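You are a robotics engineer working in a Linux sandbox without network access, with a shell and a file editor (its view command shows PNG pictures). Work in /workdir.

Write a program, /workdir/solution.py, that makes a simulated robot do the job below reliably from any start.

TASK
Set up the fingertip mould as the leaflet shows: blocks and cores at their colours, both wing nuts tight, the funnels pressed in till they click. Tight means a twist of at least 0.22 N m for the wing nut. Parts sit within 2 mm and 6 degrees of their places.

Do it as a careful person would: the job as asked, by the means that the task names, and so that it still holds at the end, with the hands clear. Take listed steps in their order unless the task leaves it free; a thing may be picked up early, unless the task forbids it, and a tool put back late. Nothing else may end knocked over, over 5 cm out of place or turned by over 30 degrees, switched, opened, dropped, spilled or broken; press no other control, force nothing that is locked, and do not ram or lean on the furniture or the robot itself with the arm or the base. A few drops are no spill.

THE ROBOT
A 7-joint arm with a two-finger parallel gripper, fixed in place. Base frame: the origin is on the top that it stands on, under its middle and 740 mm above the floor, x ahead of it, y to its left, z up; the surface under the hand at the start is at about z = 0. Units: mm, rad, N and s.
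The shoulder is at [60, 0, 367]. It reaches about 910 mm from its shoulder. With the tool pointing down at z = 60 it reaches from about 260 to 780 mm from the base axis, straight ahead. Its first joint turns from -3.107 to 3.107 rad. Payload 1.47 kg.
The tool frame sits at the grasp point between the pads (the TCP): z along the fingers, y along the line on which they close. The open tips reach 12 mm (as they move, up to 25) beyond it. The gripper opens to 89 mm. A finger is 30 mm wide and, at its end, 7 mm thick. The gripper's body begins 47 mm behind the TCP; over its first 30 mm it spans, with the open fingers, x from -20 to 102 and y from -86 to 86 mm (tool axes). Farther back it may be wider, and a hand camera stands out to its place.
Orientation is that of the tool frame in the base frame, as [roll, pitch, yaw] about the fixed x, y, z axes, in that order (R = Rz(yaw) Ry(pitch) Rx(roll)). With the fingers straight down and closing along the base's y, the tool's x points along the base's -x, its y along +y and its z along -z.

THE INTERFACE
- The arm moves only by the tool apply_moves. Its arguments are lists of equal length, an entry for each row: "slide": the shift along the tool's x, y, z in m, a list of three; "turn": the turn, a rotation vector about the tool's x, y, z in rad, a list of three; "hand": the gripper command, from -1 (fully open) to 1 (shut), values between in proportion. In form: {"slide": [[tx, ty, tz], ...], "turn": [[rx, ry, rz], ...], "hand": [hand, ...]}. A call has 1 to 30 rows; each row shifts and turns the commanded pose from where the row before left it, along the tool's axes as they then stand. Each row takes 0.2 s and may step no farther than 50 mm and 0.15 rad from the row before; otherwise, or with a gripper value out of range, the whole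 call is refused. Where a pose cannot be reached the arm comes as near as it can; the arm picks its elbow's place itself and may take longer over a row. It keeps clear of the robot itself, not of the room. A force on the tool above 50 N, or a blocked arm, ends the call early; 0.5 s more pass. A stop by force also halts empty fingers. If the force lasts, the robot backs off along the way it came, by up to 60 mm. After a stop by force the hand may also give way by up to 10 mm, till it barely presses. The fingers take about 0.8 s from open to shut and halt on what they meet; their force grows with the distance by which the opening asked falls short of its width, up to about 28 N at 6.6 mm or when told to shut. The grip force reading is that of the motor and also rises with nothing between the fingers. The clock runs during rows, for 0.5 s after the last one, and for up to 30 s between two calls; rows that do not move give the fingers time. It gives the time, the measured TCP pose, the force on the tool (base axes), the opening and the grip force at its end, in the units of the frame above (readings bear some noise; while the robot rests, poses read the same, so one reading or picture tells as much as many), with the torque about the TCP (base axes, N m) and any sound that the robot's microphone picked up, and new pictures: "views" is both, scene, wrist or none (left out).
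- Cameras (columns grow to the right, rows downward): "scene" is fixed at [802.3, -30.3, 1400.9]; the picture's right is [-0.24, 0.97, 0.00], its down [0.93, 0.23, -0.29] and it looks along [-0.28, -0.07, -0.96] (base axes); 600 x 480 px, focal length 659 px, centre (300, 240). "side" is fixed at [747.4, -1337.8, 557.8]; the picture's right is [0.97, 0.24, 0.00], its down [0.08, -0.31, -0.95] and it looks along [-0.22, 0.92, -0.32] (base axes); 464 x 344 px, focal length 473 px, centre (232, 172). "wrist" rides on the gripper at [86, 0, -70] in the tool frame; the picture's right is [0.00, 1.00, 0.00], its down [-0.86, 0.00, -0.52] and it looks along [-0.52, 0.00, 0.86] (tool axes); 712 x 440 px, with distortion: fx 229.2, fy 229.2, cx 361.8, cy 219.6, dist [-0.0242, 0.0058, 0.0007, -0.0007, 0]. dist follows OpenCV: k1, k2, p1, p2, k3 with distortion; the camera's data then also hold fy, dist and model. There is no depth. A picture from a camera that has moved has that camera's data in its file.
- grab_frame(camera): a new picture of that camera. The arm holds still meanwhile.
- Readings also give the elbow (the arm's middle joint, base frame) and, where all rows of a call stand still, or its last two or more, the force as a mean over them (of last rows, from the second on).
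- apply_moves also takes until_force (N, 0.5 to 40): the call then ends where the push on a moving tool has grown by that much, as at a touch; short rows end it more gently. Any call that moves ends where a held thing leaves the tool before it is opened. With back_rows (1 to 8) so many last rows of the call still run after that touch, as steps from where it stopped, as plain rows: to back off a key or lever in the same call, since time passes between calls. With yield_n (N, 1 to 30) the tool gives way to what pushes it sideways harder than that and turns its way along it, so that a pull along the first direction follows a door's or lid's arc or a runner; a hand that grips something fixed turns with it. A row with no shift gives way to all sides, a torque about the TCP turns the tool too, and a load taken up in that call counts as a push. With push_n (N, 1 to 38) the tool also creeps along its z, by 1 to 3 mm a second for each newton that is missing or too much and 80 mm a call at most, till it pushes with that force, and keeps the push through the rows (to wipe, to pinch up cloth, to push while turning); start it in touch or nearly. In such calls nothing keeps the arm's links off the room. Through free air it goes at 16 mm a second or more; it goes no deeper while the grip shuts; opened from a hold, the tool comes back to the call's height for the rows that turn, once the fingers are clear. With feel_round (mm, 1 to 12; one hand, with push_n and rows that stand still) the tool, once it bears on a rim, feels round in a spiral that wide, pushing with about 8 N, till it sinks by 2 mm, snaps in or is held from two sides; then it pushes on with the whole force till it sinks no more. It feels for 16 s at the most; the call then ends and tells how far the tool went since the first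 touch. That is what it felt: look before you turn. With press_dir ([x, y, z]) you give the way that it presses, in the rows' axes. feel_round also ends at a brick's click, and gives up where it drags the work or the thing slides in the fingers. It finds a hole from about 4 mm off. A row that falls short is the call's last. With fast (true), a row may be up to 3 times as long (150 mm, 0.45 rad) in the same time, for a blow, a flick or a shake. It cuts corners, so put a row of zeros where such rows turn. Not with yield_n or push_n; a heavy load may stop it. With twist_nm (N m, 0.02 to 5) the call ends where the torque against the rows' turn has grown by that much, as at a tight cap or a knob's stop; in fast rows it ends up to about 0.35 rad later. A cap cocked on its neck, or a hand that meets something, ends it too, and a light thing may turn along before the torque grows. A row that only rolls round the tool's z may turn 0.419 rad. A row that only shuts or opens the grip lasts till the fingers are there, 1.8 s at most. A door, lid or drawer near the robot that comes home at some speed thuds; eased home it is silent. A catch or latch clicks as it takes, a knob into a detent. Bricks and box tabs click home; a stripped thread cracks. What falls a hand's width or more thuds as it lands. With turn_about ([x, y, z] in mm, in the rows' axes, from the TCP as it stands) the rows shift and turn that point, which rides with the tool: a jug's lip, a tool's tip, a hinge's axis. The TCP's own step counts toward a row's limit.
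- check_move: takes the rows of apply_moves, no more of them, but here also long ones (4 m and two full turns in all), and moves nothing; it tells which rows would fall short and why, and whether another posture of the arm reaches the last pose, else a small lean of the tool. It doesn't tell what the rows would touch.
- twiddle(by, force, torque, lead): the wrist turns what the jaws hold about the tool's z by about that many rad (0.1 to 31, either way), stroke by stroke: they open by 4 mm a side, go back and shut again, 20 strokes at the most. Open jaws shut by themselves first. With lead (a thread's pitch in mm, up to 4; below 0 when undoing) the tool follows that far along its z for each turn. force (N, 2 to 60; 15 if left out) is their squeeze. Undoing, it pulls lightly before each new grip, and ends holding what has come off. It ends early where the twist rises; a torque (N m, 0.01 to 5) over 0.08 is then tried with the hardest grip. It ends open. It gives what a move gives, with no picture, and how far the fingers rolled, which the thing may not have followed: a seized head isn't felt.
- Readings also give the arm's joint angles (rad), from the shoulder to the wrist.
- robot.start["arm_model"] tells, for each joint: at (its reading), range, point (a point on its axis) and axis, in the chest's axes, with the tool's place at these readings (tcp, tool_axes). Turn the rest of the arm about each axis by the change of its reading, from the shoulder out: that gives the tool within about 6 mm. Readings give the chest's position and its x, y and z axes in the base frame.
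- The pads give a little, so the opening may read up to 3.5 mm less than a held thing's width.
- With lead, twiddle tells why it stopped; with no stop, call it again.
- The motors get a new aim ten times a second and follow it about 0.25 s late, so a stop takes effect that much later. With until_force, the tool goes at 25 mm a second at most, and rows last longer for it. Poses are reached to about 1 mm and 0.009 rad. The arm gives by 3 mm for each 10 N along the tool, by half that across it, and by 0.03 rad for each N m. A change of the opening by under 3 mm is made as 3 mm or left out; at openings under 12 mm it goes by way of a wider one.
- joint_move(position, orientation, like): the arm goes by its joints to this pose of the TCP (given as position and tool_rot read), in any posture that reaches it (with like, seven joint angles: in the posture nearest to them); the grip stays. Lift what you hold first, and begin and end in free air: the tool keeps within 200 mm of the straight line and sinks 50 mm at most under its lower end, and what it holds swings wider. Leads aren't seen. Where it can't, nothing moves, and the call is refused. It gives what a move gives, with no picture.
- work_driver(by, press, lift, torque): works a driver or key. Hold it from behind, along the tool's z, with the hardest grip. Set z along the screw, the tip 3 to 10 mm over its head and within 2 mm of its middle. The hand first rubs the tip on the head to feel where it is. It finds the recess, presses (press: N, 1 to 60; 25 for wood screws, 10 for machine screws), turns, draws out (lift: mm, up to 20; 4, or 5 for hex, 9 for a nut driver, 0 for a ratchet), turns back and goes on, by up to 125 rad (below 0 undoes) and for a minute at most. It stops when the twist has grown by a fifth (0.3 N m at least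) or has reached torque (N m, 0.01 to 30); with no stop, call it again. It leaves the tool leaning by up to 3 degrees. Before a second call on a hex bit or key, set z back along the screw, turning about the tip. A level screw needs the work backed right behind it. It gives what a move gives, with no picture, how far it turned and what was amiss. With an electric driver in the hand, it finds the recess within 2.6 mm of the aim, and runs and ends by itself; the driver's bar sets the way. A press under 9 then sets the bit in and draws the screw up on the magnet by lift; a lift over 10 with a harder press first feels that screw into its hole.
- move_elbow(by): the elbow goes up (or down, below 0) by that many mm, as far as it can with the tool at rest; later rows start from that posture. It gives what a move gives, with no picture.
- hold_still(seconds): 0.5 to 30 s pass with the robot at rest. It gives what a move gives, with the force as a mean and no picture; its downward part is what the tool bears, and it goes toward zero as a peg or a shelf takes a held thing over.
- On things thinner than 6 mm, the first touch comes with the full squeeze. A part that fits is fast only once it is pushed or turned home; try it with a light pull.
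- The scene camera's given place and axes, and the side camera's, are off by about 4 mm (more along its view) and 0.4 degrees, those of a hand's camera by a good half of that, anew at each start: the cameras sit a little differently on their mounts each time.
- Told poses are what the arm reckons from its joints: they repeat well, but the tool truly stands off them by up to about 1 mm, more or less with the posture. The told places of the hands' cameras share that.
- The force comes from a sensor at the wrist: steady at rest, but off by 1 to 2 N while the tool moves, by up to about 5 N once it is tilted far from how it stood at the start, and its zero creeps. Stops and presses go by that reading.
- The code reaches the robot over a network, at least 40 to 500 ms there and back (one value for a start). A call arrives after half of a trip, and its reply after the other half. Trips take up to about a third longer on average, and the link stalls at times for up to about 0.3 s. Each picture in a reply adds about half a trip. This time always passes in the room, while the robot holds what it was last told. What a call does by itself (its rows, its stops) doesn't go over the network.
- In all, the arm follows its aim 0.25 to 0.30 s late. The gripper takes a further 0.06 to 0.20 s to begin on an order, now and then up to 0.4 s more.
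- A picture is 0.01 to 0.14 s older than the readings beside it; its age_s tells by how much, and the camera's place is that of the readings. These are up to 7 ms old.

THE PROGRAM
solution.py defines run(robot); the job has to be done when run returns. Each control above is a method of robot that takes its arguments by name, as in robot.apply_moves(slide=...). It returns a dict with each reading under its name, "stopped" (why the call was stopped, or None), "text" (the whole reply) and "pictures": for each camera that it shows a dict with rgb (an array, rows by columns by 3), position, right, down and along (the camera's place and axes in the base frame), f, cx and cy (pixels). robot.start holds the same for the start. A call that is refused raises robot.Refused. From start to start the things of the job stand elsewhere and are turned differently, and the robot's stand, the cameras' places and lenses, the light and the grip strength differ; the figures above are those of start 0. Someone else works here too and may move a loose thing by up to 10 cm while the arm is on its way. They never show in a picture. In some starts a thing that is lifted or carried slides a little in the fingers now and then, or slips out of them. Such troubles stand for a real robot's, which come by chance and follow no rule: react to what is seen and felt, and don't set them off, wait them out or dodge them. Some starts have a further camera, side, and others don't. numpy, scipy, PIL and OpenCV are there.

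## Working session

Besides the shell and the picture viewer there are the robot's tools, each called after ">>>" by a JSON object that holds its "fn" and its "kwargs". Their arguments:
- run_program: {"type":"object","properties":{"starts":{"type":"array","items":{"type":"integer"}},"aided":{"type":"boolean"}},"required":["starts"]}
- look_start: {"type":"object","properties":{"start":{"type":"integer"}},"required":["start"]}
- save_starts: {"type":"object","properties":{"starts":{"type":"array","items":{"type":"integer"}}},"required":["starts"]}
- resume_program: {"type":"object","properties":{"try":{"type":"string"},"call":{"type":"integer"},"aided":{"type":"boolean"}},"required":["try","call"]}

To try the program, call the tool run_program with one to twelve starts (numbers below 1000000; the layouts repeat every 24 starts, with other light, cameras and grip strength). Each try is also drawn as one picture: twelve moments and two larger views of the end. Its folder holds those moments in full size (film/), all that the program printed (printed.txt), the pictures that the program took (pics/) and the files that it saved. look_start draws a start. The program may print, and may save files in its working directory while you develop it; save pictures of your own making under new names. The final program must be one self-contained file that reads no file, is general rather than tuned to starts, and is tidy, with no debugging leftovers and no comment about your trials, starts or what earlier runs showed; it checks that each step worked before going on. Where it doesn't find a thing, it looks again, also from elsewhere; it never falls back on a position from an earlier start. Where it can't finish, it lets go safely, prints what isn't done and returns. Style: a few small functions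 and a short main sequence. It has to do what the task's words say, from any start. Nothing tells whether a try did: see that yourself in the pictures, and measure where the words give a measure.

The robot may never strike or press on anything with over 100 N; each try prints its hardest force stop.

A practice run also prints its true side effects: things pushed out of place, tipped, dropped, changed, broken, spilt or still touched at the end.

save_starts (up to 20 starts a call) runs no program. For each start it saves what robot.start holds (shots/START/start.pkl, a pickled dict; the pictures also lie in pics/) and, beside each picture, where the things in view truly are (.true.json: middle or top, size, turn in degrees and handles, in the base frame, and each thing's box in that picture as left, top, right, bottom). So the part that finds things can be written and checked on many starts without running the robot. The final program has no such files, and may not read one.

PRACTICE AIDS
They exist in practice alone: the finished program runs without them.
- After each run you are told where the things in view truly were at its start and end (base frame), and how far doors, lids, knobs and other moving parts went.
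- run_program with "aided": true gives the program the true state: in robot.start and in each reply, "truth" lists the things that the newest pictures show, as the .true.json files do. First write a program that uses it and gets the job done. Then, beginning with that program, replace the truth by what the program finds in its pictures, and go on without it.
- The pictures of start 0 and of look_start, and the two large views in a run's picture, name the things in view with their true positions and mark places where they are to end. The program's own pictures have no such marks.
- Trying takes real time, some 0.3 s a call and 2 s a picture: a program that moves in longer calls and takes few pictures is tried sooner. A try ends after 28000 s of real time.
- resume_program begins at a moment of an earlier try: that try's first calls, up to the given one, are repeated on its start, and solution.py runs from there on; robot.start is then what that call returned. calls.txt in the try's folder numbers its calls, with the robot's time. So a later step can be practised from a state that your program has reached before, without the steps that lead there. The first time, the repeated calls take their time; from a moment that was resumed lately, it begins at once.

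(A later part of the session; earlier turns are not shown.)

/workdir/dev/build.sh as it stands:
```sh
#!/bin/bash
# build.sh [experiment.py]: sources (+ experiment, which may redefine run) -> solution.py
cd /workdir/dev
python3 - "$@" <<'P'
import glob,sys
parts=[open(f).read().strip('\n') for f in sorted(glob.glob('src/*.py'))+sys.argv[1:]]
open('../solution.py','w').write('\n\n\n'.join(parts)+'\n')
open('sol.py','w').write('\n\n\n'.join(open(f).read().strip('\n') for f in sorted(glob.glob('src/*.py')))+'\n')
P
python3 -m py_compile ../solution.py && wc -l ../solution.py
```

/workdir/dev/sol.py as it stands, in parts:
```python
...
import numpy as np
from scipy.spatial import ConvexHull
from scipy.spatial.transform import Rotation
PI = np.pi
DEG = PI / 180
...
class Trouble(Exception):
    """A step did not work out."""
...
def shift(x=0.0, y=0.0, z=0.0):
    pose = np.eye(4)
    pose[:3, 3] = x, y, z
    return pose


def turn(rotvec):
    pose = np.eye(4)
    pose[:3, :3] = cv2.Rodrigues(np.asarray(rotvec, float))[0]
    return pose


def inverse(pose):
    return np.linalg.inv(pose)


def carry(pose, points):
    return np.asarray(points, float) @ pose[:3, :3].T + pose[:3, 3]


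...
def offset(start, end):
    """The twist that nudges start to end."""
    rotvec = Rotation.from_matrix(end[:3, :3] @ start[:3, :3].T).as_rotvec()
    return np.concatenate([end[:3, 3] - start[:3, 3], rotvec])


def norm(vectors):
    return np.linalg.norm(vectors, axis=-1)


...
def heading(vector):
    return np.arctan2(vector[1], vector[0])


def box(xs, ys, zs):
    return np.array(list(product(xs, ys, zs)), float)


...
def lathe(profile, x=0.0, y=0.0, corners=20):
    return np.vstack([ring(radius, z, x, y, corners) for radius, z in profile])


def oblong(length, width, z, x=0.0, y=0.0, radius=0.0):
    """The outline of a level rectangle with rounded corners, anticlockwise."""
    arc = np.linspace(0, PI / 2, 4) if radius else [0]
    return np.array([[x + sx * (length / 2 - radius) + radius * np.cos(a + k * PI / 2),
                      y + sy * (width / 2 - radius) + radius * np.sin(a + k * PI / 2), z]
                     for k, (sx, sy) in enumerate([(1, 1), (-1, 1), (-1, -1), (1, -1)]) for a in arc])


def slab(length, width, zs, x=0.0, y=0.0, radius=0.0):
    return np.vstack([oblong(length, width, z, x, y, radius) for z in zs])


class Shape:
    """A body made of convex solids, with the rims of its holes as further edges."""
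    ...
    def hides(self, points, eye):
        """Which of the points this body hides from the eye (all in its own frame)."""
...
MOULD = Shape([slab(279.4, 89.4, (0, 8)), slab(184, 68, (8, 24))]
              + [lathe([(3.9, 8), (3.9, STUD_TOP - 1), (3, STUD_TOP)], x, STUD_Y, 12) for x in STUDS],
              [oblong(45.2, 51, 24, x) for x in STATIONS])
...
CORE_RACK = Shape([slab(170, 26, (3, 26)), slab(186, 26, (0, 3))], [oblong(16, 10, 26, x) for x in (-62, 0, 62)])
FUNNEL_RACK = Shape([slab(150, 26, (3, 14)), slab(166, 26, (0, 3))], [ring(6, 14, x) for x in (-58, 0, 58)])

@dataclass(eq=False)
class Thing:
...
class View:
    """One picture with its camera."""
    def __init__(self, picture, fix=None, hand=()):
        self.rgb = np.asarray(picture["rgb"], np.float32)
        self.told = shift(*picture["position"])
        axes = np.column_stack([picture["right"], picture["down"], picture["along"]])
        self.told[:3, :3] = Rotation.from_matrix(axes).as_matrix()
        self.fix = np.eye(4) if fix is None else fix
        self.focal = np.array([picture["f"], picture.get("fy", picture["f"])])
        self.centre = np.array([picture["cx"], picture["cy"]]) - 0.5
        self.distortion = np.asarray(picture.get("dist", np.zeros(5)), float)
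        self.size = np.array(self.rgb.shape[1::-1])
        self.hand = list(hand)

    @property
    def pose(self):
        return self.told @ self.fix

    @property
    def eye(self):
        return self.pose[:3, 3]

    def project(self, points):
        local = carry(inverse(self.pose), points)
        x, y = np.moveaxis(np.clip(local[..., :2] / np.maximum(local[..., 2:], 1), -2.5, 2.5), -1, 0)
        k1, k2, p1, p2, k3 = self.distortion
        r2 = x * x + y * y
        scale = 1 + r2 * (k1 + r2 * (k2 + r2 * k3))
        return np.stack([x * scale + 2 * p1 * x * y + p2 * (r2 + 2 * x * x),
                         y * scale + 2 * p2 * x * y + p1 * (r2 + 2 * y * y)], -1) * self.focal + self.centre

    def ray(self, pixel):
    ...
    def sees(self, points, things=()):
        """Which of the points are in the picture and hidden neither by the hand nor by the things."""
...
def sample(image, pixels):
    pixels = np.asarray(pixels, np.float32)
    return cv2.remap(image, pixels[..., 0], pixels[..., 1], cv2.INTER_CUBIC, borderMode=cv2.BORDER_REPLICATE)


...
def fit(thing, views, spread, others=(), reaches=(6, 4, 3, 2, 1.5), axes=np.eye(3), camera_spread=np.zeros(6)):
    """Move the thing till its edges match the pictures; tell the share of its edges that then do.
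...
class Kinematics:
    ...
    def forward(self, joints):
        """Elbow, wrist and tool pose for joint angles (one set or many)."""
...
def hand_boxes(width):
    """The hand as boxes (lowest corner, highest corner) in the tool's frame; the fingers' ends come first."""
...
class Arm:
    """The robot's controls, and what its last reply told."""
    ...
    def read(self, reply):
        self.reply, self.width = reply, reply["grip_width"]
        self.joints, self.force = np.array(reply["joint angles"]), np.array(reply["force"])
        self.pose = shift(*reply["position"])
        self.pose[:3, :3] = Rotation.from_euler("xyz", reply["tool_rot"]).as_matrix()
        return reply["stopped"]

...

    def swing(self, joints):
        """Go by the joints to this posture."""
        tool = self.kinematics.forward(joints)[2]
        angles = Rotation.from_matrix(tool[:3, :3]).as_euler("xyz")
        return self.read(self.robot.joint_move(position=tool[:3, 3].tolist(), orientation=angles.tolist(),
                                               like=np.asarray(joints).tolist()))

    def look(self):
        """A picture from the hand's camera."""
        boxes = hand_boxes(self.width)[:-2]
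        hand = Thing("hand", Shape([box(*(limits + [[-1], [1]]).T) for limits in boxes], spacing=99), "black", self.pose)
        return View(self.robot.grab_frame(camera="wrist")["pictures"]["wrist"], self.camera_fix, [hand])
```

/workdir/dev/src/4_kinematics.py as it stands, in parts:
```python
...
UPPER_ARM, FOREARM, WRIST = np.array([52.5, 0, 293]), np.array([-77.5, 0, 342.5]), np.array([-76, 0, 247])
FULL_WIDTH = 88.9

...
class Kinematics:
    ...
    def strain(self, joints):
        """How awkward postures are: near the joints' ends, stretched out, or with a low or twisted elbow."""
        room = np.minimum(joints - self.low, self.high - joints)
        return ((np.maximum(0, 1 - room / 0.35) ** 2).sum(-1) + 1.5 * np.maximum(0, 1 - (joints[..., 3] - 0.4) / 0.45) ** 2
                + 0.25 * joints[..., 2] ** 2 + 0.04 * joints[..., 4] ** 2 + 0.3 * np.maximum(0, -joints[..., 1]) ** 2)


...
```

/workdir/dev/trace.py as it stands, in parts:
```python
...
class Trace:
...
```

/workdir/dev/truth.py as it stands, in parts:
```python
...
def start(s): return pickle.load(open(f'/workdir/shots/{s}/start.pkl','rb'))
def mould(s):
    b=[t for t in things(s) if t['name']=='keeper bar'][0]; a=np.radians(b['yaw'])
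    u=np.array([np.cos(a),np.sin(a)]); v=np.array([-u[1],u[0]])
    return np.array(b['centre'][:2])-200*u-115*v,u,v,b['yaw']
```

View /workdir/view/a.png

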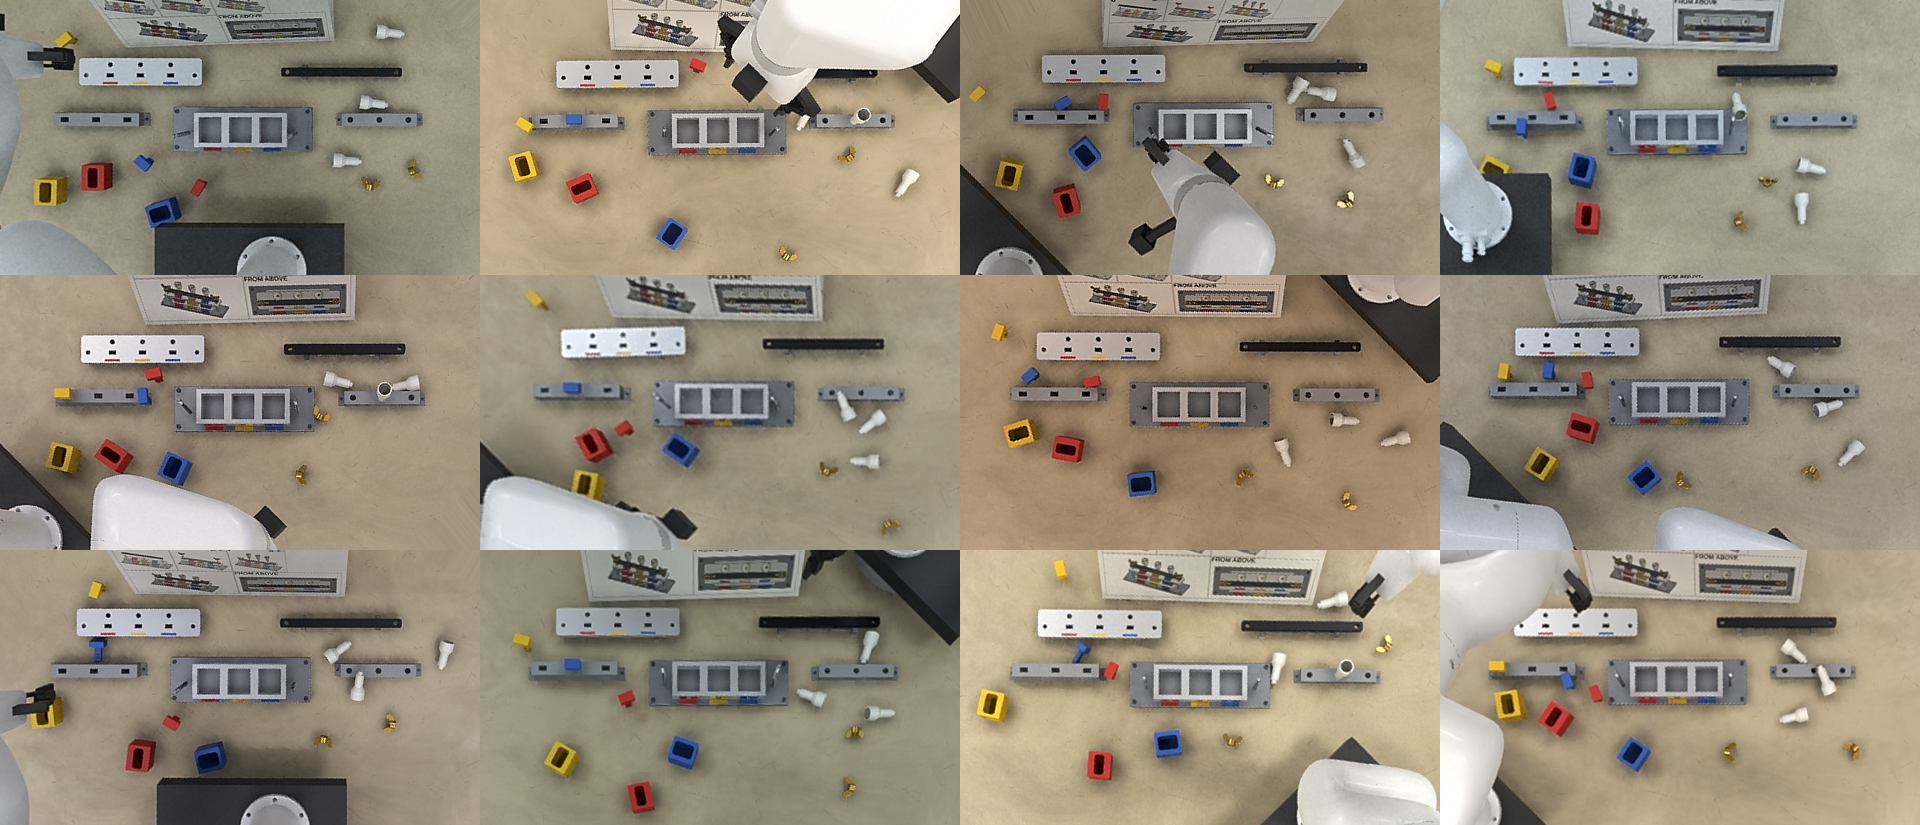

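```bash
cd /workdir/dev
python3 - <<'E'
import re
p='src/2_shapes.py'; s=open(p).read()
s=s[:s.index('@dataclass')]+'''RESTS = Shape([slab(10, 56, (0, 12), x) for x in (-66, 66)] + [slab(132, 16, (0, 4))])
BOARD = Shape([np.array([[x, y, z] for x in (-210, 210) for y, z in ((-97, 5), (-96, 4), (52, 264), (53, 263))])])
EASEL = Shape([np.array([[x, y, z] for x in (-212, 212) for y, z in ((-100, 0), (50, 268), (100, 268), (100, 0))])], spacing=10)
BEHIND_EASEL = Shape([box((-280, 280), (100, 420), (0, 268))], spacing=30)
STAND = Shape([box((-137, 137), (-132, 212), (68, 101))], spacing=8)
PEDESTAL = Shape([lathe([(118, 0), (118, 68)])], spacing=10)
COLUMN = Shape([lathe([(60, 100), (60, 400)], 60)], spacing=20)
POLE = Shape([lathe([(35, 100), (35, 1000)], -100, 170, 8)], spacing=25)


@dataclass(eq=False)
class Thing:
    name: str
    shape: Shape
    pose: np.ndarray = None
    colour: str = None

    @property
    def middle(self):
        return carry(self.pose, self.shape.middle)

    @property
    def cloud(self):
        return carry(self.pose, self.shape.cloud)
'''
open(p,'w').write(s)
p='src/5_arm.py'; s=open(p).read()
s=s.replace('spacing=99), "black", self.pose)','spacing=99), self.pose)')
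open(p,'w').write(s)
p='src/1_geometry.py'; s=open(p).read()
s=s.replace('import ConvexHull','import ConvexHull, cKDTree')
open(p,'w').write(s)
p='src/3_vision.py'; s=open(p).read()
s=s.replace('''        self.hand = list(hand)
''','''        self.hand = list(hand)
        self.masks = self.classify(np.log(cv2.GaussianBlur(self.rgb, (0, 0), 0.6) + 4))

    def classify(self, log):
        """A mask for each colour, judged against the table's colour, the commonest warm one in reach."""
        spots = np.array([[x, y, 0] for x in range(150, 800, 12) for y in range(-650, 500, 12)], float)
        spots = sample(log, self.project(spots[self.sees(spots)])[None])[0] if self.sees(spots).any() else log[::9, ::9]
        spots = spots.reshape(-1, 3)
        warmth = spots[:, 0] - spots[:, 2]
        spots, warmth = spots[spots[:, 1] > 4.2], warmth[spots[:, 1] > 4.2]
        levels = np.arange(-0.1, 0.7, 0.01)
        usual = levels[np.argmax((abs(warmth - levels[:, None]) < 0.04).sum(1) * (levels + 0.15) ** 2)]
        red, green, blue = np.moveaxis(log - np.median(spots[np.argsort(abs(warmth - usual))[:len(spots) // 8 + 1]], 0), 2, 0)
        light, neutral = (red + green + blue) / 3, (blue - red > 0.13) & (blue - red < 0.55)
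        return {"red": (red - green > 0.5) & (green - blue < 0.3), "yellow": green - blue > 0.33,
                "blue": (blue - red > 0.75) & (blue > -1.2), "white": neutral & (light > -0.25),
                "black": (light < -0.75) & (abs(blue - red - 0.3) < 0.45), "grey": neutral & (light > -0.8),
                "table": (abs(red - green) < 0.1) & (abs(blue - red) < 0.13)}
''')
open(p,'w').write(s)
E
cat >> src/4_kinematics.py <<'E'


def box_distances(points, boxes):
    """For each box, how far the nearest of the points is from it (below 0: inside)."""
    if len(points) == 0:
        return np.full(len(boxes), np.inf)
    outside = np.maximum(boxes[:, :1] - points, points - boxes[:, 1:])
    return (norm(np.maximum(outside, 0)) + np.minimum(outside.max(2), 0)).min(1)


class Space:
    """The free space above the table between some things, for the arm with its hand and load."""

    def __init__(self, kinematics, things, load=None):
        self.kinematics, self.load = kinematics, load
        self.points = np.vstack([thing.cloud for thing in things if thing.pose is not None])
        self.tree = cKDTree(self.points)

    def gaps(self, tool, boxes):
        """For each of the boxes in the tool's frame, the distance to the nearest thing (exact up to 30)."""
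        local = carry(inverse(tool), self.points)
        near = ((local > boxes[:, 0].min(0) - 30) & (local < boxes[:, 1].max(0) + 30)).all(1)
        return box_distances(local[near], boxes)

    @staticmethod
    def heights(tool, boxes):
        return tool[2, 3] + np.minimum(*np.moveaxis(boxes * tool[2, :3], 1, 0)).sum(1)

    def arm_room(self, joints):
        """How far the arm's links keep from the things and the table, for one posture or many."""
        elbow, wrist, tool = self.kinematics.forward(joints)
        flange = tool[..., :3, 3] - 175 * tool[..., :3, 2]
        head = tool[..., :3, 3] - 240 * tool[..., :3, 2]
        balls = np.stack([0.7 * elbow + 0.3 * self.kinematics.shoulder, elbow, 0.67 * elbow + 0.33 * wrist,
                          0.33 * elbow + 0.67 * wrist, wrist, head, flange], -2)
        return (np.minimum(self.tree.query(balls)[0], balls[..., 2]) - [70, 80, 70, 70, 72, 58, 48]).min(-1)

    def room(self, joints, width):
        """The least clearance of arm, hand and load in this posture."""
        tool, boxes = self.kinematics.forward(joints)[2], hand_boxes(width)
        room = min(self.arm_room(joints) + 10, self.gaps(tool, boxes).min(), self.heights(tool, boxes).min())
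        if self.load:
            pose, corners = tool @ self.load.pose, self.load.shape.corners
            boxes = np.array([[corners.min(0), corners.max(0)]])
            room = min(room, self.gaps(pose, boxes)[0], self.heights(pose, boxes)[0])
        return room

    def route(self, start, goal, width, margin=22.0):
        """Postures between which the joints can turn evenly from start to goal, or None."""
        ends = [(end, min(margin, self.room(end, width) - 3)) for end in (start, goal)]

        def free(a, b):
            steps = np.linspace(a, b, int(abs(b - a)[:6].max() / 0.035 + abs(b - a)[6] / 0.15) + 3)[1:-1]
            order = np.argsort(np.arange(len(steps)) * 0.618 % 1)
            return all(self.room(q, width) > min([margin] + [room + 40 * abs(q - end).max() for end, room in ends])
                       for q in steps[order])

        if free(start, goal):
            return [goal]
        random, trees = np.random.default_rng(0), [[[start]], [[goal]]]
        for attempt in range(300):
            spread = 0.15 + attempt / 300
            via = start + (goal - start) * random.uniform() + random.normal(0, spread, 7) * [1, 1, 1, 1, 0.5, 1, 0.5]
            via = np.clip(via - [0, 0.15, 0, 0.15, 0, 0, 0], self.kinematics.low + 0.1, self.kinematics.high - 0.1)
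            if self.room(via, width) < margin:
                continue
            paths = [min(tree, key=lambda path: norm(path[-1] - via)) for tree in trees]
            joined = [free(path[-1], via) for path in paths]
            if all(joined):
                return self.shorten(paths[0] + [via] + paths[1][::-1], free)
            for tree, path, ok in zip(trees, paths, joined):
                tree += [path + [via]] * ok
        return None

    @staticmethod
    def shorten(path, free):
        short, i = [], 0
        while i < len(path) - 1:
            i = next(j for j in range(len(path) - 1, i, -1) if j == i + 1 or free(path[i], path[j]))
            short.append(path[i])
        return short
E
python3 - <<'E'
p='src/5_arm.py'; s=open(p).read()
a=s.index('    def swing'); b=s.index('    def look')
s=s[:a]+'''    def swing(self, joints):
        """Turn the joints evenly to this posture, in hops over which the tool goes nearly straight."""
        tools = self.kinematics.forward(np.linspace(self.joints, joints, 9))[2]
        places = tools[:, :3, 3]
        if (norm(places - np.linspace(places[0], places[-1], 9)).max() > 130
                or places[:, 2].min() < min(places[[0, -1], 2]) - 30):
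            return self.swing((self.joints + joints) / 2) or self.swing(joints)
        angles = Rotation.from_matrix(tools[-1, :3, :3]).as_euler("xyz")
        try:
            return self.read(self.robot.joint_move(position=places[-1].tolist(), orientation=angles.tolist(),
                                                   like=joints.tolist()))
        except self.robot.Refused as refusal:
            return str(refusal)

    def travel(self, joints, space):
        """Go to this posture on a free way; tell whether the arm got there."""
        route = space.route(self.joints, joints, self.width)
        return route is not None and not any(self.swing(via) for via in route)

'''+s[b:]
open(p,'w').write(s)
E
cat > src/6_bench.py <<'E'
# ------------------------------------------------------------------------------------- bench

def mould_guesses(view, count=4, cell=4.0):
    """Likely poses of the mould: where it and its two racks show grey against the table."""
    xs, ys = np.arange(-200, 1100, cell), np.arange(-950, 750, cell)
    spots = np.stack(np.meshgrid(xs, ys, [15.0]), -1)[:, :, 0]
    pixels = view.project(spots).astype(np.float32)
    plan = cv2.remap(view.masks["grey"] - view.masks["table"].astype(np.float32), pixels, None, cv2.INTER_LINEAR)
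    half, guesses = int(400 / cell), []
    for yaw in np.arange(0, 360, 3) * DEG:
        template = np.zeros((2 * half + 1,) * 2, np.float32)
        for grow, value in ((28, -1), (0, 1)):
            for length, width, x, y, weight in ((280, 90, 0, 0, 0.6), (180, 26, -285, 20, 1.3), (160, 26, 275, 20, 1.3)):
                corners = carry(turn(Z * yaw), oblong(length + grow, width + grow, 0, x, y))[:, :2] / cell + half
                cv2.fillConvexPoly(template, np.round(corners * 16).astype(np.int32), value * (weight if value > 0 else 1), shift=4)
        _, score, _, (i, j) = cv2.minMaxLoc(cv2.filter2D(plan, -1, template, borderType=cv2.BORDER_CONSTANT))
        guesses.append((score, shift(xs[i], ys[j]) @ turn(Z * yaw)))
    best = []
    for _, pose in sorted(guesses, key=lambda guess: -guess[0]):
        if all(norm(offset(pose, other) * [1, 1, 1, 0, 0, 200]) > 60 for other in best):
            best.append(pose)
    return best[:count]
E
./build.sh; cat > t_m.py <<'E'
from sol import *
from truth import *
import time,sys,glob
np.set_printoptions(precision=2,suppress=True,linewidth=150)
for s in range(24):
    t=time.time(); v=View(start(s)['pictures']['scene']); o,u,w,yaw=mould(s); M=shift(*o,0)@turn(Z*yaw*DEG)
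    G=mould_guesses(v); print(s,offset(M,G[0])[[0,1,5]],round(time.time()-t,1),end=' | ')
E
python3 t_m.py
```

```text
616 ../solution.py
0 [ 7.74 -0.1  -0.  ] 0.7 | 1 [2. 2. 0.] 0.7 | 2 [-4.26 -1.1  -0.  ] 0.7 | 3 [-1.26 -1.1  -0.  ] 0.7 | 4 [-1.74  7.1   0.  ] 0.7 | 5 [-6. -2. -0.] 0.7 | 6 [ -1.26 -10.1   -0.  ] 0.7 | 7 [-2. -8. -0.] 0.7 | 8 [-2. -2. -0.] 0.7 | 9 [ 2. -2. -0.] 0.7 | 10 [-5.74 -7.9   0.  ] 0.7 | 11 [ 7.9  -3.74 -0.  ] 0.7 | 12 [ 2. -6. -0.] 0.7 | 13 [ 6.26 -2.9   0.  ] 0.7 | 14 [11.74  3.9  -0.  ] 0.7 | 15 [-4.  8. -0.] 0.7 | 16 [ -0.26 -12.1   -0.  ] 0.8 | 17 [ 7.74 -4.1  -0.  ] 0.8 | 18 [-1.74 -2.9   0.  ] 0.7 | 19 [ 2.74  4.9  -0.  ] 0.8 | 20 [ 2. -2. -0.] 0.7 | 21 [6.26 1.1  0.  ] 0.7 | 22 [-5.1   7.26 -0.  ] 0.7 | 23 [-4.26 -0.1  -0.  ] 0.7 | 
```

```bash
cd /workdir/dev; cat >> src/6_bench.py <<'E'


class Bench:
    """What stands where, and the looking that finds it out."""

    def __init__(self, arm):
        self.arm = arm
        self.mould, self.board = Thing("mould", MOULD), Thing("leaflet", BOARD)
        self.frame = [Thing("stand", shape, np.eye(4)) for shape in (STAND, PEDESTAL, COLUMN, POLE)]
        self.fixtures, self.easel, self.parts = [], [], []

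    def set_mould(self, pose):
        """Place the mould, and with it the racks and rests of its work station."""
        self.mould.pose = pose
        self.fixtures = [self.mould] + [Thing(name, shape, pose @ shift(x, y)) for name, shape, x, y in (
            ("core rack", CORE_RACK, -285, 20), ("funnel rack", FUNNEL_RACK, 275, 20),
            ("plate rests", RESTS, -200, 115), ("bar rests", RESTS, 200, 115))]
        leaflets = [pose @ shift(x, 252) for x in (-60, 60)] if self.board.pose is None else [self.board.pose]
        self.easel = [Thing("leaflet", shape, at) for at in leaflets for shape in (EASEL, BEHIND_EASEL)]

    def things(self, *but):
        return [thing for thing in self.frame + self.fixtures + self.easel + self.parts
                if thing.pose is not None and thing not in but]

    def space(self, *but, load=None):
        return Space(self.arm.kinematics, self.things(*but), load)

    def peer(self, target, distance, earlier=(), lean=0.0):
        """Take a picture of a place from about that far, from another side than the earlier views."""
        arm, space, options = self.arm, self.space(), []
        aim = CAMERA + distance * np.array([-np.sin(14 * DEG), 0, np.cos(14 * DEG)])
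        for yaw, tilt in product(np.arange(0, 360, 30) * DEG, np.array([-25, 0, 20, 40]) * DEG):
            tool = shift(*target) @ turn(Z * yaw) @ turn(Y * (PI + tilt)) @ shift(*-aim)
            postures = arm.kinematics.postures(tool)
            if len(postures) and tool[2, 3] > 135:
                costs = arm.kinematics.strain(postures) + 0.25 * norm(postures - arm.joints)
                same_side = sum(max(0, 0.2 + tool[:3, 1] @ view.pose[:3, 0]) for view in earlier)
                options.append((costs.min() + 3 * same_side + 3 * abs(tilt - lean), postures[costs.argmin()], tool))
        for _, joints, tool in sorted(options, key=lambda option: option[0]):
            eye = carry(tool, CAMERA)
            hidden = any(thing.shape.hides(carry(inverse(thing.pose), [target]), carry(inverse(thing.pose), eye))[0]
                         for thing in self.frame + self.easel)
            if not hidden and space.room(joints, FULL_WIDTH) > 25 and arm.travel(joints, space):
                return arm.look()
        raise Trouble("no way to look at the table")

    def find_mould(self):
        """Find the mould from above, confirm it with the hand's camera, and calibrate that camera on it."""
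        arm = self.arm
        for aside in (0.0, 0.9, -1.8, 0.9):
            if aside:
                arm.swing(arm.joints + aside * np.eye(7)[0])
            scene = View(arm.robot.grab_frame(camera="scene")["pictures"]["scene"])
            for guess in mould_guesses(scene, 2):
                self.set_mould(guess)
                views = [self.peer(self.mould.middle * [1, 1, 0], 340)]
                self.mould.pose = mould_guesses(views[0], 1)[0]
                if fit(self.mould, views, [8, 8, 4, 0.005, 0.005, 0.04], reaches=(5, 4, 3, 2, 1.5)) > 0.4:
                    return self.calibrate(views)
        raise Trouble("the mould was not found")

    def calibrate(self, views):
        self.set_mould(self.mould.pose)
        for lean in (20, -25, 0, 20):
            views.append(self.peer(self.mould.middle * [1, 1, 0], 260, views[-3:], lean * DEG))
        for reaches in ((8, 6, 4, 3), (2, 1.5, 1.5)):
            fit(self.mould, views, [5, 5, 1.5, 0.002, 0.002, 0.02], reaches=reaches, camera_spread=np.array([3, 3, 4, 0.005, 0.005, 0.005]))
        self.set_mould(self.mould.pose)
        return views

    def survey(self):
        """Pictures of both ends of the work station, each from two sides."""
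        views = []
        for x in sorted((-300, 300), key=lambda x: norm(carry(self.mould.pose, X * x) - self.arm.pose[:3, 3])):
            target = carry(self.mould.pose, [x, -20, 0])
            views.append(self.peer(target, 340))
            views.append(self.peer(target, 340, views[-1:]))
        return views
E
sed -i 's/^FULL_WIDTH = 88.9/FULL_WIDTH, CAMERA = 88.9, np.array([86.0, 0, -70])/' src/4_kinematics.py
cat > e2.py <<'E'
np.set_printoptions(precision=3,suppress=True,linewidth=150)
def run(robot):
    t=_time.time(); robot=Trace(robot); a=Arm(robot); b=Bench(a)
    V=b.find_mould(); V+=b.survey()
    print(b.mould.pose[:3,3],heading(b.mould.pose[:,0])/DEG,offset(np.eye(4),a.camera_fix),round(_time.time()-t))
    _pk.dump(dict(mould=b.mould.pose,fix=a.camera_fix),open('cal.pkl','wb'))
E
./build.sh trace.py e2.py
```

```text
724 ../solution.py
```

>>> {"fn": "run_program", "kwargs": {"starts": [4], "aided": true}}

```text
start 4: the program ran to its end; ended at 39 s after 20 calls; force stops 0; side effects: none; picture: runs/008_start4/film.png
truly, at the start (base frame, mm): cavity block middle [745.0, -227.0, 18.0], turned 16.0 degrees; finger core middle [565.0, -166.0, 21.0], turned 50.0 degrees; cavity block middle [806.0, -287.0, 18.0], turned 141.0 degrees; finger core middle [762.0, -365.0, 21.0], turned -34.0 degrees; cavity block middle [637.0, -207.0, 18.0], turned -130.0 degrees; finger core middle [601.0, -390.0, 21.0], turned 44.0 degrees; core plate middle [534.0, -428.0, 16.0], turned 135.0 degrees; keeper bar middle [251.0, -145.0, 17.0], turned 135.0 degrees; wing nut middle [427.0, -46.0, 9.0], turned -26.0 degrees; wing nut middle [376.0, 110.0, 9.0], turned -83.0 degrees; pouring funnel middle [357.0, -85.0, 11.0], turned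 -23.0 degrees; pouring funnel middle [143.0, -154.0, 11.0], turned -57.0 degrees; pouring funnel middle [310.0, 64.0, 11.0], turned -160.0 degrees; leaflet middle [267.0, -380.0, 133.0], turned 133.0 degrees; leaflet middle [77.0, -602.0, 133.0], turned -45.0 degrees
truly, at the end (base frame, mm): cavity block middle [745.0, -227.0, 18.0], turned 16.0 degrees; finger core middle [565.0, -166.0, 21.0], turned 50.0 degrees; cavity block middle [806.0, -287.0, 18.0], turned 141.0 degrees; finger core middle [762.0, -365.0, 21.0], turned -34.0 degrees; cavity block middle [637.0, -207.0, 18.0], turned -130.0 degrees; finger core middle [601.0, -390.0, 21.0], turned 44.0 degrees; core plate middle [534.0, -428.0, 16.0], turned 135.0 degrees; keeper bar middle [251.0, -145.0, 17.0], turned 135.0 degrees; wing nut middle [427.0, -46.0, 9.0], turned -26.0 degrees; wing nut middle [376.0, 110.0, 9.0], turned -83.0 degrees; pouring funnel middle [357.0, -85.0, 11.0], turned -23.0 degrees; pouring funnel middle [143.0, -154.0, 11.0], turned -57.0 degrees; pouring funnel middle [310.0, 64.0, 11.0], turned -160.0 degrees; leaflet middle [267.0, -380.0, 133.0], turned 133.0 degrees
[ 475.115 -206.015   -0.868] 134.45945279881863 [-0.597  0.708 -5.871  0.001 -0.     0.008] 25
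```

```bash
cd /workdir; ls -la dev dev/src runs; cat dev/build.sh; wc -l dev/src/*.py
```

```text
dev:
total 124
drwxr-xr-x 3 agent agent  4096 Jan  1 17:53 .
drwxr-xr-x 9 agent agent  4096 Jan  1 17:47 ..
-rw-r--r-- 1 agent agent  1259 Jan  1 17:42 P1.pkl
-rwxr-xr-x 1 agent agent   477 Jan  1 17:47 build.sh
-rw-r--r-- 1 agent agent  1060 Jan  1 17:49 e1.py
-rw-r--r-- 1 agent agent   369 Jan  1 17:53 e2.py
-rw-r--r-- 1 agent agent  2028 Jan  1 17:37 lib0.py
-rw-r--r-- 1 agent agent   685 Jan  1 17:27 lst.py
-rw-r--r-- 1 agent agent  2671 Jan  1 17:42 m1.py
-rw-r--r-- 1 agent agent  1322 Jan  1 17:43 m2.py
-rw-r--r-- 1 agent agent  2469 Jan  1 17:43 m3.py
-rw-r--r-- 1 agent agent   776 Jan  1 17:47 m4.py
-rw-r--r-- 1 agent agent  6184 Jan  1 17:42 meas.py
-rw-r--r-- 1 agent agent   495 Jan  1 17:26 montage.py
-rw-r--r-- 1 agent agent 34190 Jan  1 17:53 sol.py
drwxr-xr-x 2 agent agent  4096 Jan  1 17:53 src
-rw-r--r-- 1 agent agent   772 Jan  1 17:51 t_col.py
-rw-r--r-- 1 agent agent   338 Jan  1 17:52 t_m.py
-rw-r--r-- 1 agent agent  1377 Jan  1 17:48 trace.py
-rw-r--r-- 1 agent agent   538 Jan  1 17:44 truth.py
-rw-r--r-- 1 agent agent  2000 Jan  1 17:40 vis.py

dev/src:
total 56
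drwxr-xr-x 2 agent agent 4096 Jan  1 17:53 .
drwxr-xr-x 3 agent agent 4096 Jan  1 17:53 ..
-rw-r--r-- 1 agent agent 5038 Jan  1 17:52 1_geometry.py
-rw-r--r-- 1 agent agent 2403 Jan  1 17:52 2_shapes.py
-rw-r--r-- 1 agent agent 8352 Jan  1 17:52 3_vision.py
-rw-r--r-- 1 agent agent 8652 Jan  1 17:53 4_kinematics.py
-rw-r--r-- 1 agent agent 3883 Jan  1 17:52 5_arm.py
-rw-r--r-- 1 agent agent 5852 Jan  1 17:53 6_bench.py

runs:
total 32
drwxr-xr-x 8 agent agent 4096 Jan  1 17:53 .
drwxr-xr-x 9 agent agent 4096 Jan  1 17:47 ..
drwxr-xr-x 3 agent agent 4096 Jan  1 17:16 002_start1
drwxr-xr-x 4 agent agent 4096 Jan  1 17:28 004_start5
drwxr-xr-x 4 agent agent 4096 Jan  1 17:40 005_start5
drwxr-xr-x 4 agent agent 4096 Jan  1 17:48 006_start9
drwxr-xr-x 4 agent agent 4096 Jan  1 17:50 007_start9
drwxr-xr-x 4 agent agent 4096 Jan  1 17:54 008_start4
#!/bin/bash
# build.sh [experiment.py]: sources (+ experiment, which may redefine run) -> solution.py
cd /workdir/dev
python3 - "$@" <<'P'
import glob,sys
parts=[open(f).read().strip('\n') for f in sorted(glob.glob('src/*.py'))+sys.argv[1:]]
open('../solution.py','w').write('\n\n\n'.join(parts)+'\n')
open('sol.py','w').write('\n\n\n'.join(open(f).read().strip('\n') for f in sorted(glob.glob('src/*.py')))+'\n')
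P
python3 -m py_compile ../solution.py && wc -l ../solution.py
  142 dev/src/1_geometry.py
   47 dev/src/2_shapes.py
  149 dev/src/3_vision.py
  168 dev/src/4_kinematics.py
   78 dev/src/5_arm.py
  100 dev/src/6_bench.py
  684 total
```

```bash
cd /workdir/dev; cat src/1_geometry.py src/2_shapes.py
```

```text
"""Set up the fingertip mould: blocks, core plate, cores, keeper bar, wing nuts, funnels.

Lengths are in mm, angles in rad, poses are 4 x 4 matrices. The mould's frame has its origin on
the table under the middle pocket, x along the pockets and y towards the leaflet.
"""
from dataclasses import dataclass, field
from itertools import product

import cv2
import numpy as np
from scipy.spatial import ConvexHull, cKDTree
from scipy.spatial.transform import Rotation

PI = np.pi
DEG = PI / 180
X, Y, Z = np.eye(3)


class Trouble(Exception):
    """A step did not work out."""


# ---------------------------------------------------------------------------------- geometry

def shift(x=0.0, y=0.0, z=0.0):
    pose = np.eye(4)
    pose[:3, 3] = x, y, z
    return pose


def turn(rotvec):
    pose = np.eye(4)
    pose[:3, :3] = cv2.Rodrigues(np.asarray(rotvec, float))[0]
    return pose


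def inverse(pose):
    return np.linalg.inv(pose)


def carry(pose, points):
    return np.asarray(points, float) @ pose[:3, :3].T + pose[:3, 3]


def nudge(pose, twist):
    """The pose shifted and turned about its own origin, in the base's axes."""
    moved = turn(twist[3:]) @ pose
    moved[:3, 3] = pose[:3, 3] + twist[:3]
    return moved


def offset(start, end):
    """The twist that nudges start to end."""
    rotvec = Rotation.from_matrix(end[:3, :3] @ start[:3, :3].T).as_rotvec()
    return np.concatenate([end[:3, 3] - start[:3, 3], rotvec])


def norm(vectors):
    return np.linalg.norm(vectors, axis=-1)


def unit(vectors):
    return vectors / (norm(vectors)[..., None] + 1e-12)


def wrap(angle):
    return (angle + PI) % (2 * PI) - PI


def heading(vector):
    return np.arctan2(vector[1], vector[0])


def box(xs, ys, zs):
    return np.array(list(product(xs, ys, zs)), float)


def ring(radius, z, x=0.0, y=0.0, corners=20):
    angles = np.arange(corners) * 2 * PI / corners
    return np.column_stack([x + radius * np.cos(angles), y + radius * np.sin(angles), np.full(corners, z)])


def lathe(profile, x=0.0, y=0.0, corners=20):
    return np.vstack([ring(radius, z, x, y, corners) for radius, z in profile])


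def oblong(length, width, z, x=0.0, y=0.0, radius=0.0):
    """The outline of a level rectangle with rounded corners, anticlockwise."""
    arc = np.linspace(0, PI / 2, 4) if radius else [0]
    return np.array([[x + sx * (length / 2 - radius) + radius * np.cos(a + k * PI / 2),
                      y + sy * (width / 2 - radius) + radius * np.sin(a + k * PI / 2), z]
                     for k, (sx, sy) in enumerate([(1, 1), (-1, 1), (-1, -1), (1, -1)]) for a in arc])


def slab(length, width, zs, x=0.0, y=0.0, radius=0.0):
    return np.vstack([oblong(length, width, z, x, y, radius) for z in zs])


class Shape:
    """A body made of convex solids, with the rims of its holes as further edges."""

    def __init__(self, solids, rims=(), spacing=4.0):
        self.solids = solids
        self.corners = np.vstack(solids)
        self.middle = (self.corners.min(0) + self.corners.max(0)) / 2
        self.radius = norm(self.corners - self.middle).max()
        self.planes, edges, normals, cloud = [], [], [], []
        for solid in solids:
            hull = ConvexHull(solid)
            self.planes.append(np.unique(hull.equations.round(5), axis=0))
            for face, (triangle, neighbours) in enumerate(zip(hull.simplices, hull.neighbors)):
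                cloud.append(self.fill(solid[triangle], spacing))
                for k, other in enumerate(neighbours):
                    pair = hull.equations[[face, other], :3]
                    if other > face and pair[0] @ pair[1] < 0.9999:
                        edges.append(solid[np.delete(triangle, k)])
                        normals.append(pair)
        for rim in rims:
            normal = unit(np.cross(rim[1] - rim[0], rim[2] - rim[1]))
            edges.extend(np.stack([rim, np.roll(rim, -1, 0)], 1))
            normals.extend([[normal, normal]] * len(rim))
        self.edges, self.normals = np.array(edges), np.array(normals)
        cloud = np.vstack([self.corners] + cloud)
        self.cloud = cloud[np.unique(np.round(cloud / spacing), axis=0, return_index=True)[1]]

    @staticmethod
    def fill(triangle, spacing):
        """Points spread over a triangle."""
        count = int(norm(triangle - np.roll(triangle, 1, 0)).max() / spacing) + 1
        a, b = (index / count for index in np.triu_indices(count + 1))
        return np.column_stack([a, b - a, 1 - b]) @ triangle

    def hides(self, points, eye):
        """Which of the points this body hides from the eye (all in its own frame)."""
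        hidden = np.zeros(len(points), bool)
        for planes in self.planes:
            height = points @ planes[:, :3].T + planes[:, 3] + 0.15
            slope = (eye - points) @ planes[:, :3].T + 1e-9
            crossing = -height / slope
            hidden |= (np.where(slope < 0, crossing, 0).max(1, initial=0)
                       < np.where(slope > 0, crossing, 1).min(1, initial=1))
        return hidden
# ------------------------------------------------------------------------------------ things

STATIONS = (-60.0, 0.0, 60.0)
STUDS = (-108.0, 108.0)
STUD_Y, FUNNEL_Y, STUD_TOP = -7.0, 14.0, 88.0
WING = [(6.5, 3), (15.6, 7.2), (19.6, 15.8), (18.7, 20), (16.3, 21.8), (11, 21.3), (6.5, 11.5)]

MOULD = Shape([slab(279.4, 89.4, (0, 8)), slab(184, 68, (8, 24))]
              + [lathe([(3.9, 8), (3.9, STUD_TOP - 1), (3, STUD_TOP)], x, STUD_Y, 12) for x in STUDS],
              [oblong(45.2, 51, 24, x) for x in STATIONS])
BLOCK = Shape([slab(44, 50, (0, 36), radius=1.5)])
PLATE = Shape([slab(244, 54, (0, 8), radius=6)],
              [ring(4.3, 8, x, STUD_Y) for x in STUDS] + [ring(4.85, 8, x, FUNNEL_Y) for x in STATIONS]
              + [oblong(14.5, 8.4, 8, x, STUD_Y) for x in STATIONS])
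CORE = Shape([slab(30, 18, (30, 42)), slab(14, 8, (0, 30))])
BAR = Shape([slab(239.4, 17.8, (0, 10), radius=3)], [ring(4.3, 10, x) for x in STUDS])
NUT = Shape([lathe([(8.3, 0), (8.3, 11)])]
            + [np.array([[side * x, y, z] for x, z in WING for y in (-1.5, 1.5)]) for side in (-1, 1)], spacing=3)
FUNNEL = Shape([lathe([(4.8, 0), (4.8, 7)]), lathe([(8, 7), (8, 32)]), lathe([(8, 32), (13.5, 41), (13.5, 57)])])
CORE_RACK = Shape([slab(170, 26, (3, 26)), slab(186, 26, (0, 3))], [oblong(16, 10, 26, x) for x in (-62, 0, 62)])
FUNNEL_RACK = Shape([slab(150, 26, (3, 14)), slab(166, 26, (0, 3))], [ring(6, 14, x) for x in (-58, 0, 58)])


RESTS = Shape([slab(10, 56, (0, 12), x) for x in (-66, 66)] + [slab(132, 16, (0, 4))])
BOARD = Shape([np.array([[x, y, z] for x in (-210, 210) for y, z in ((-97, 5), (-96, 4), (52, 264), (53, 263))])])
EASEL = Shape([np.array([[x, y, z] for x in (-212, 212) for y, z in ((-100, 0), (50, 268), (100, 268), (100, 0))])], spacing=10)
BEHIND_EASEL = Shape([box((-280, 280), (100, 420), (0, 268))], spacing=30)
STAND = Shape([box((-137, 137), (-132, 212), (68, 101))], spacing=8)
PEDESTAL = Shape([lathe([(118, 0), (118, 68)])], spacing=10)
COLUMN = Shape([lathe([(60, 100), (60, 400)], 60)], spacing=20)
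POLE = Shape([lathe([(35, 100), (35, 1000)], -100, 170, 8)], spacing=25)


@dataclass(eq=False)
class Thing:
    name: str
    shape: Shape
    pose: np.ndarray = None
    colour: str = None

    @property
    def middle(self):
        return carry(self.pose, self.shape.middle)

    @property
    def cloud(self):
        return carry(self.pose, self.shape.cloud)
```

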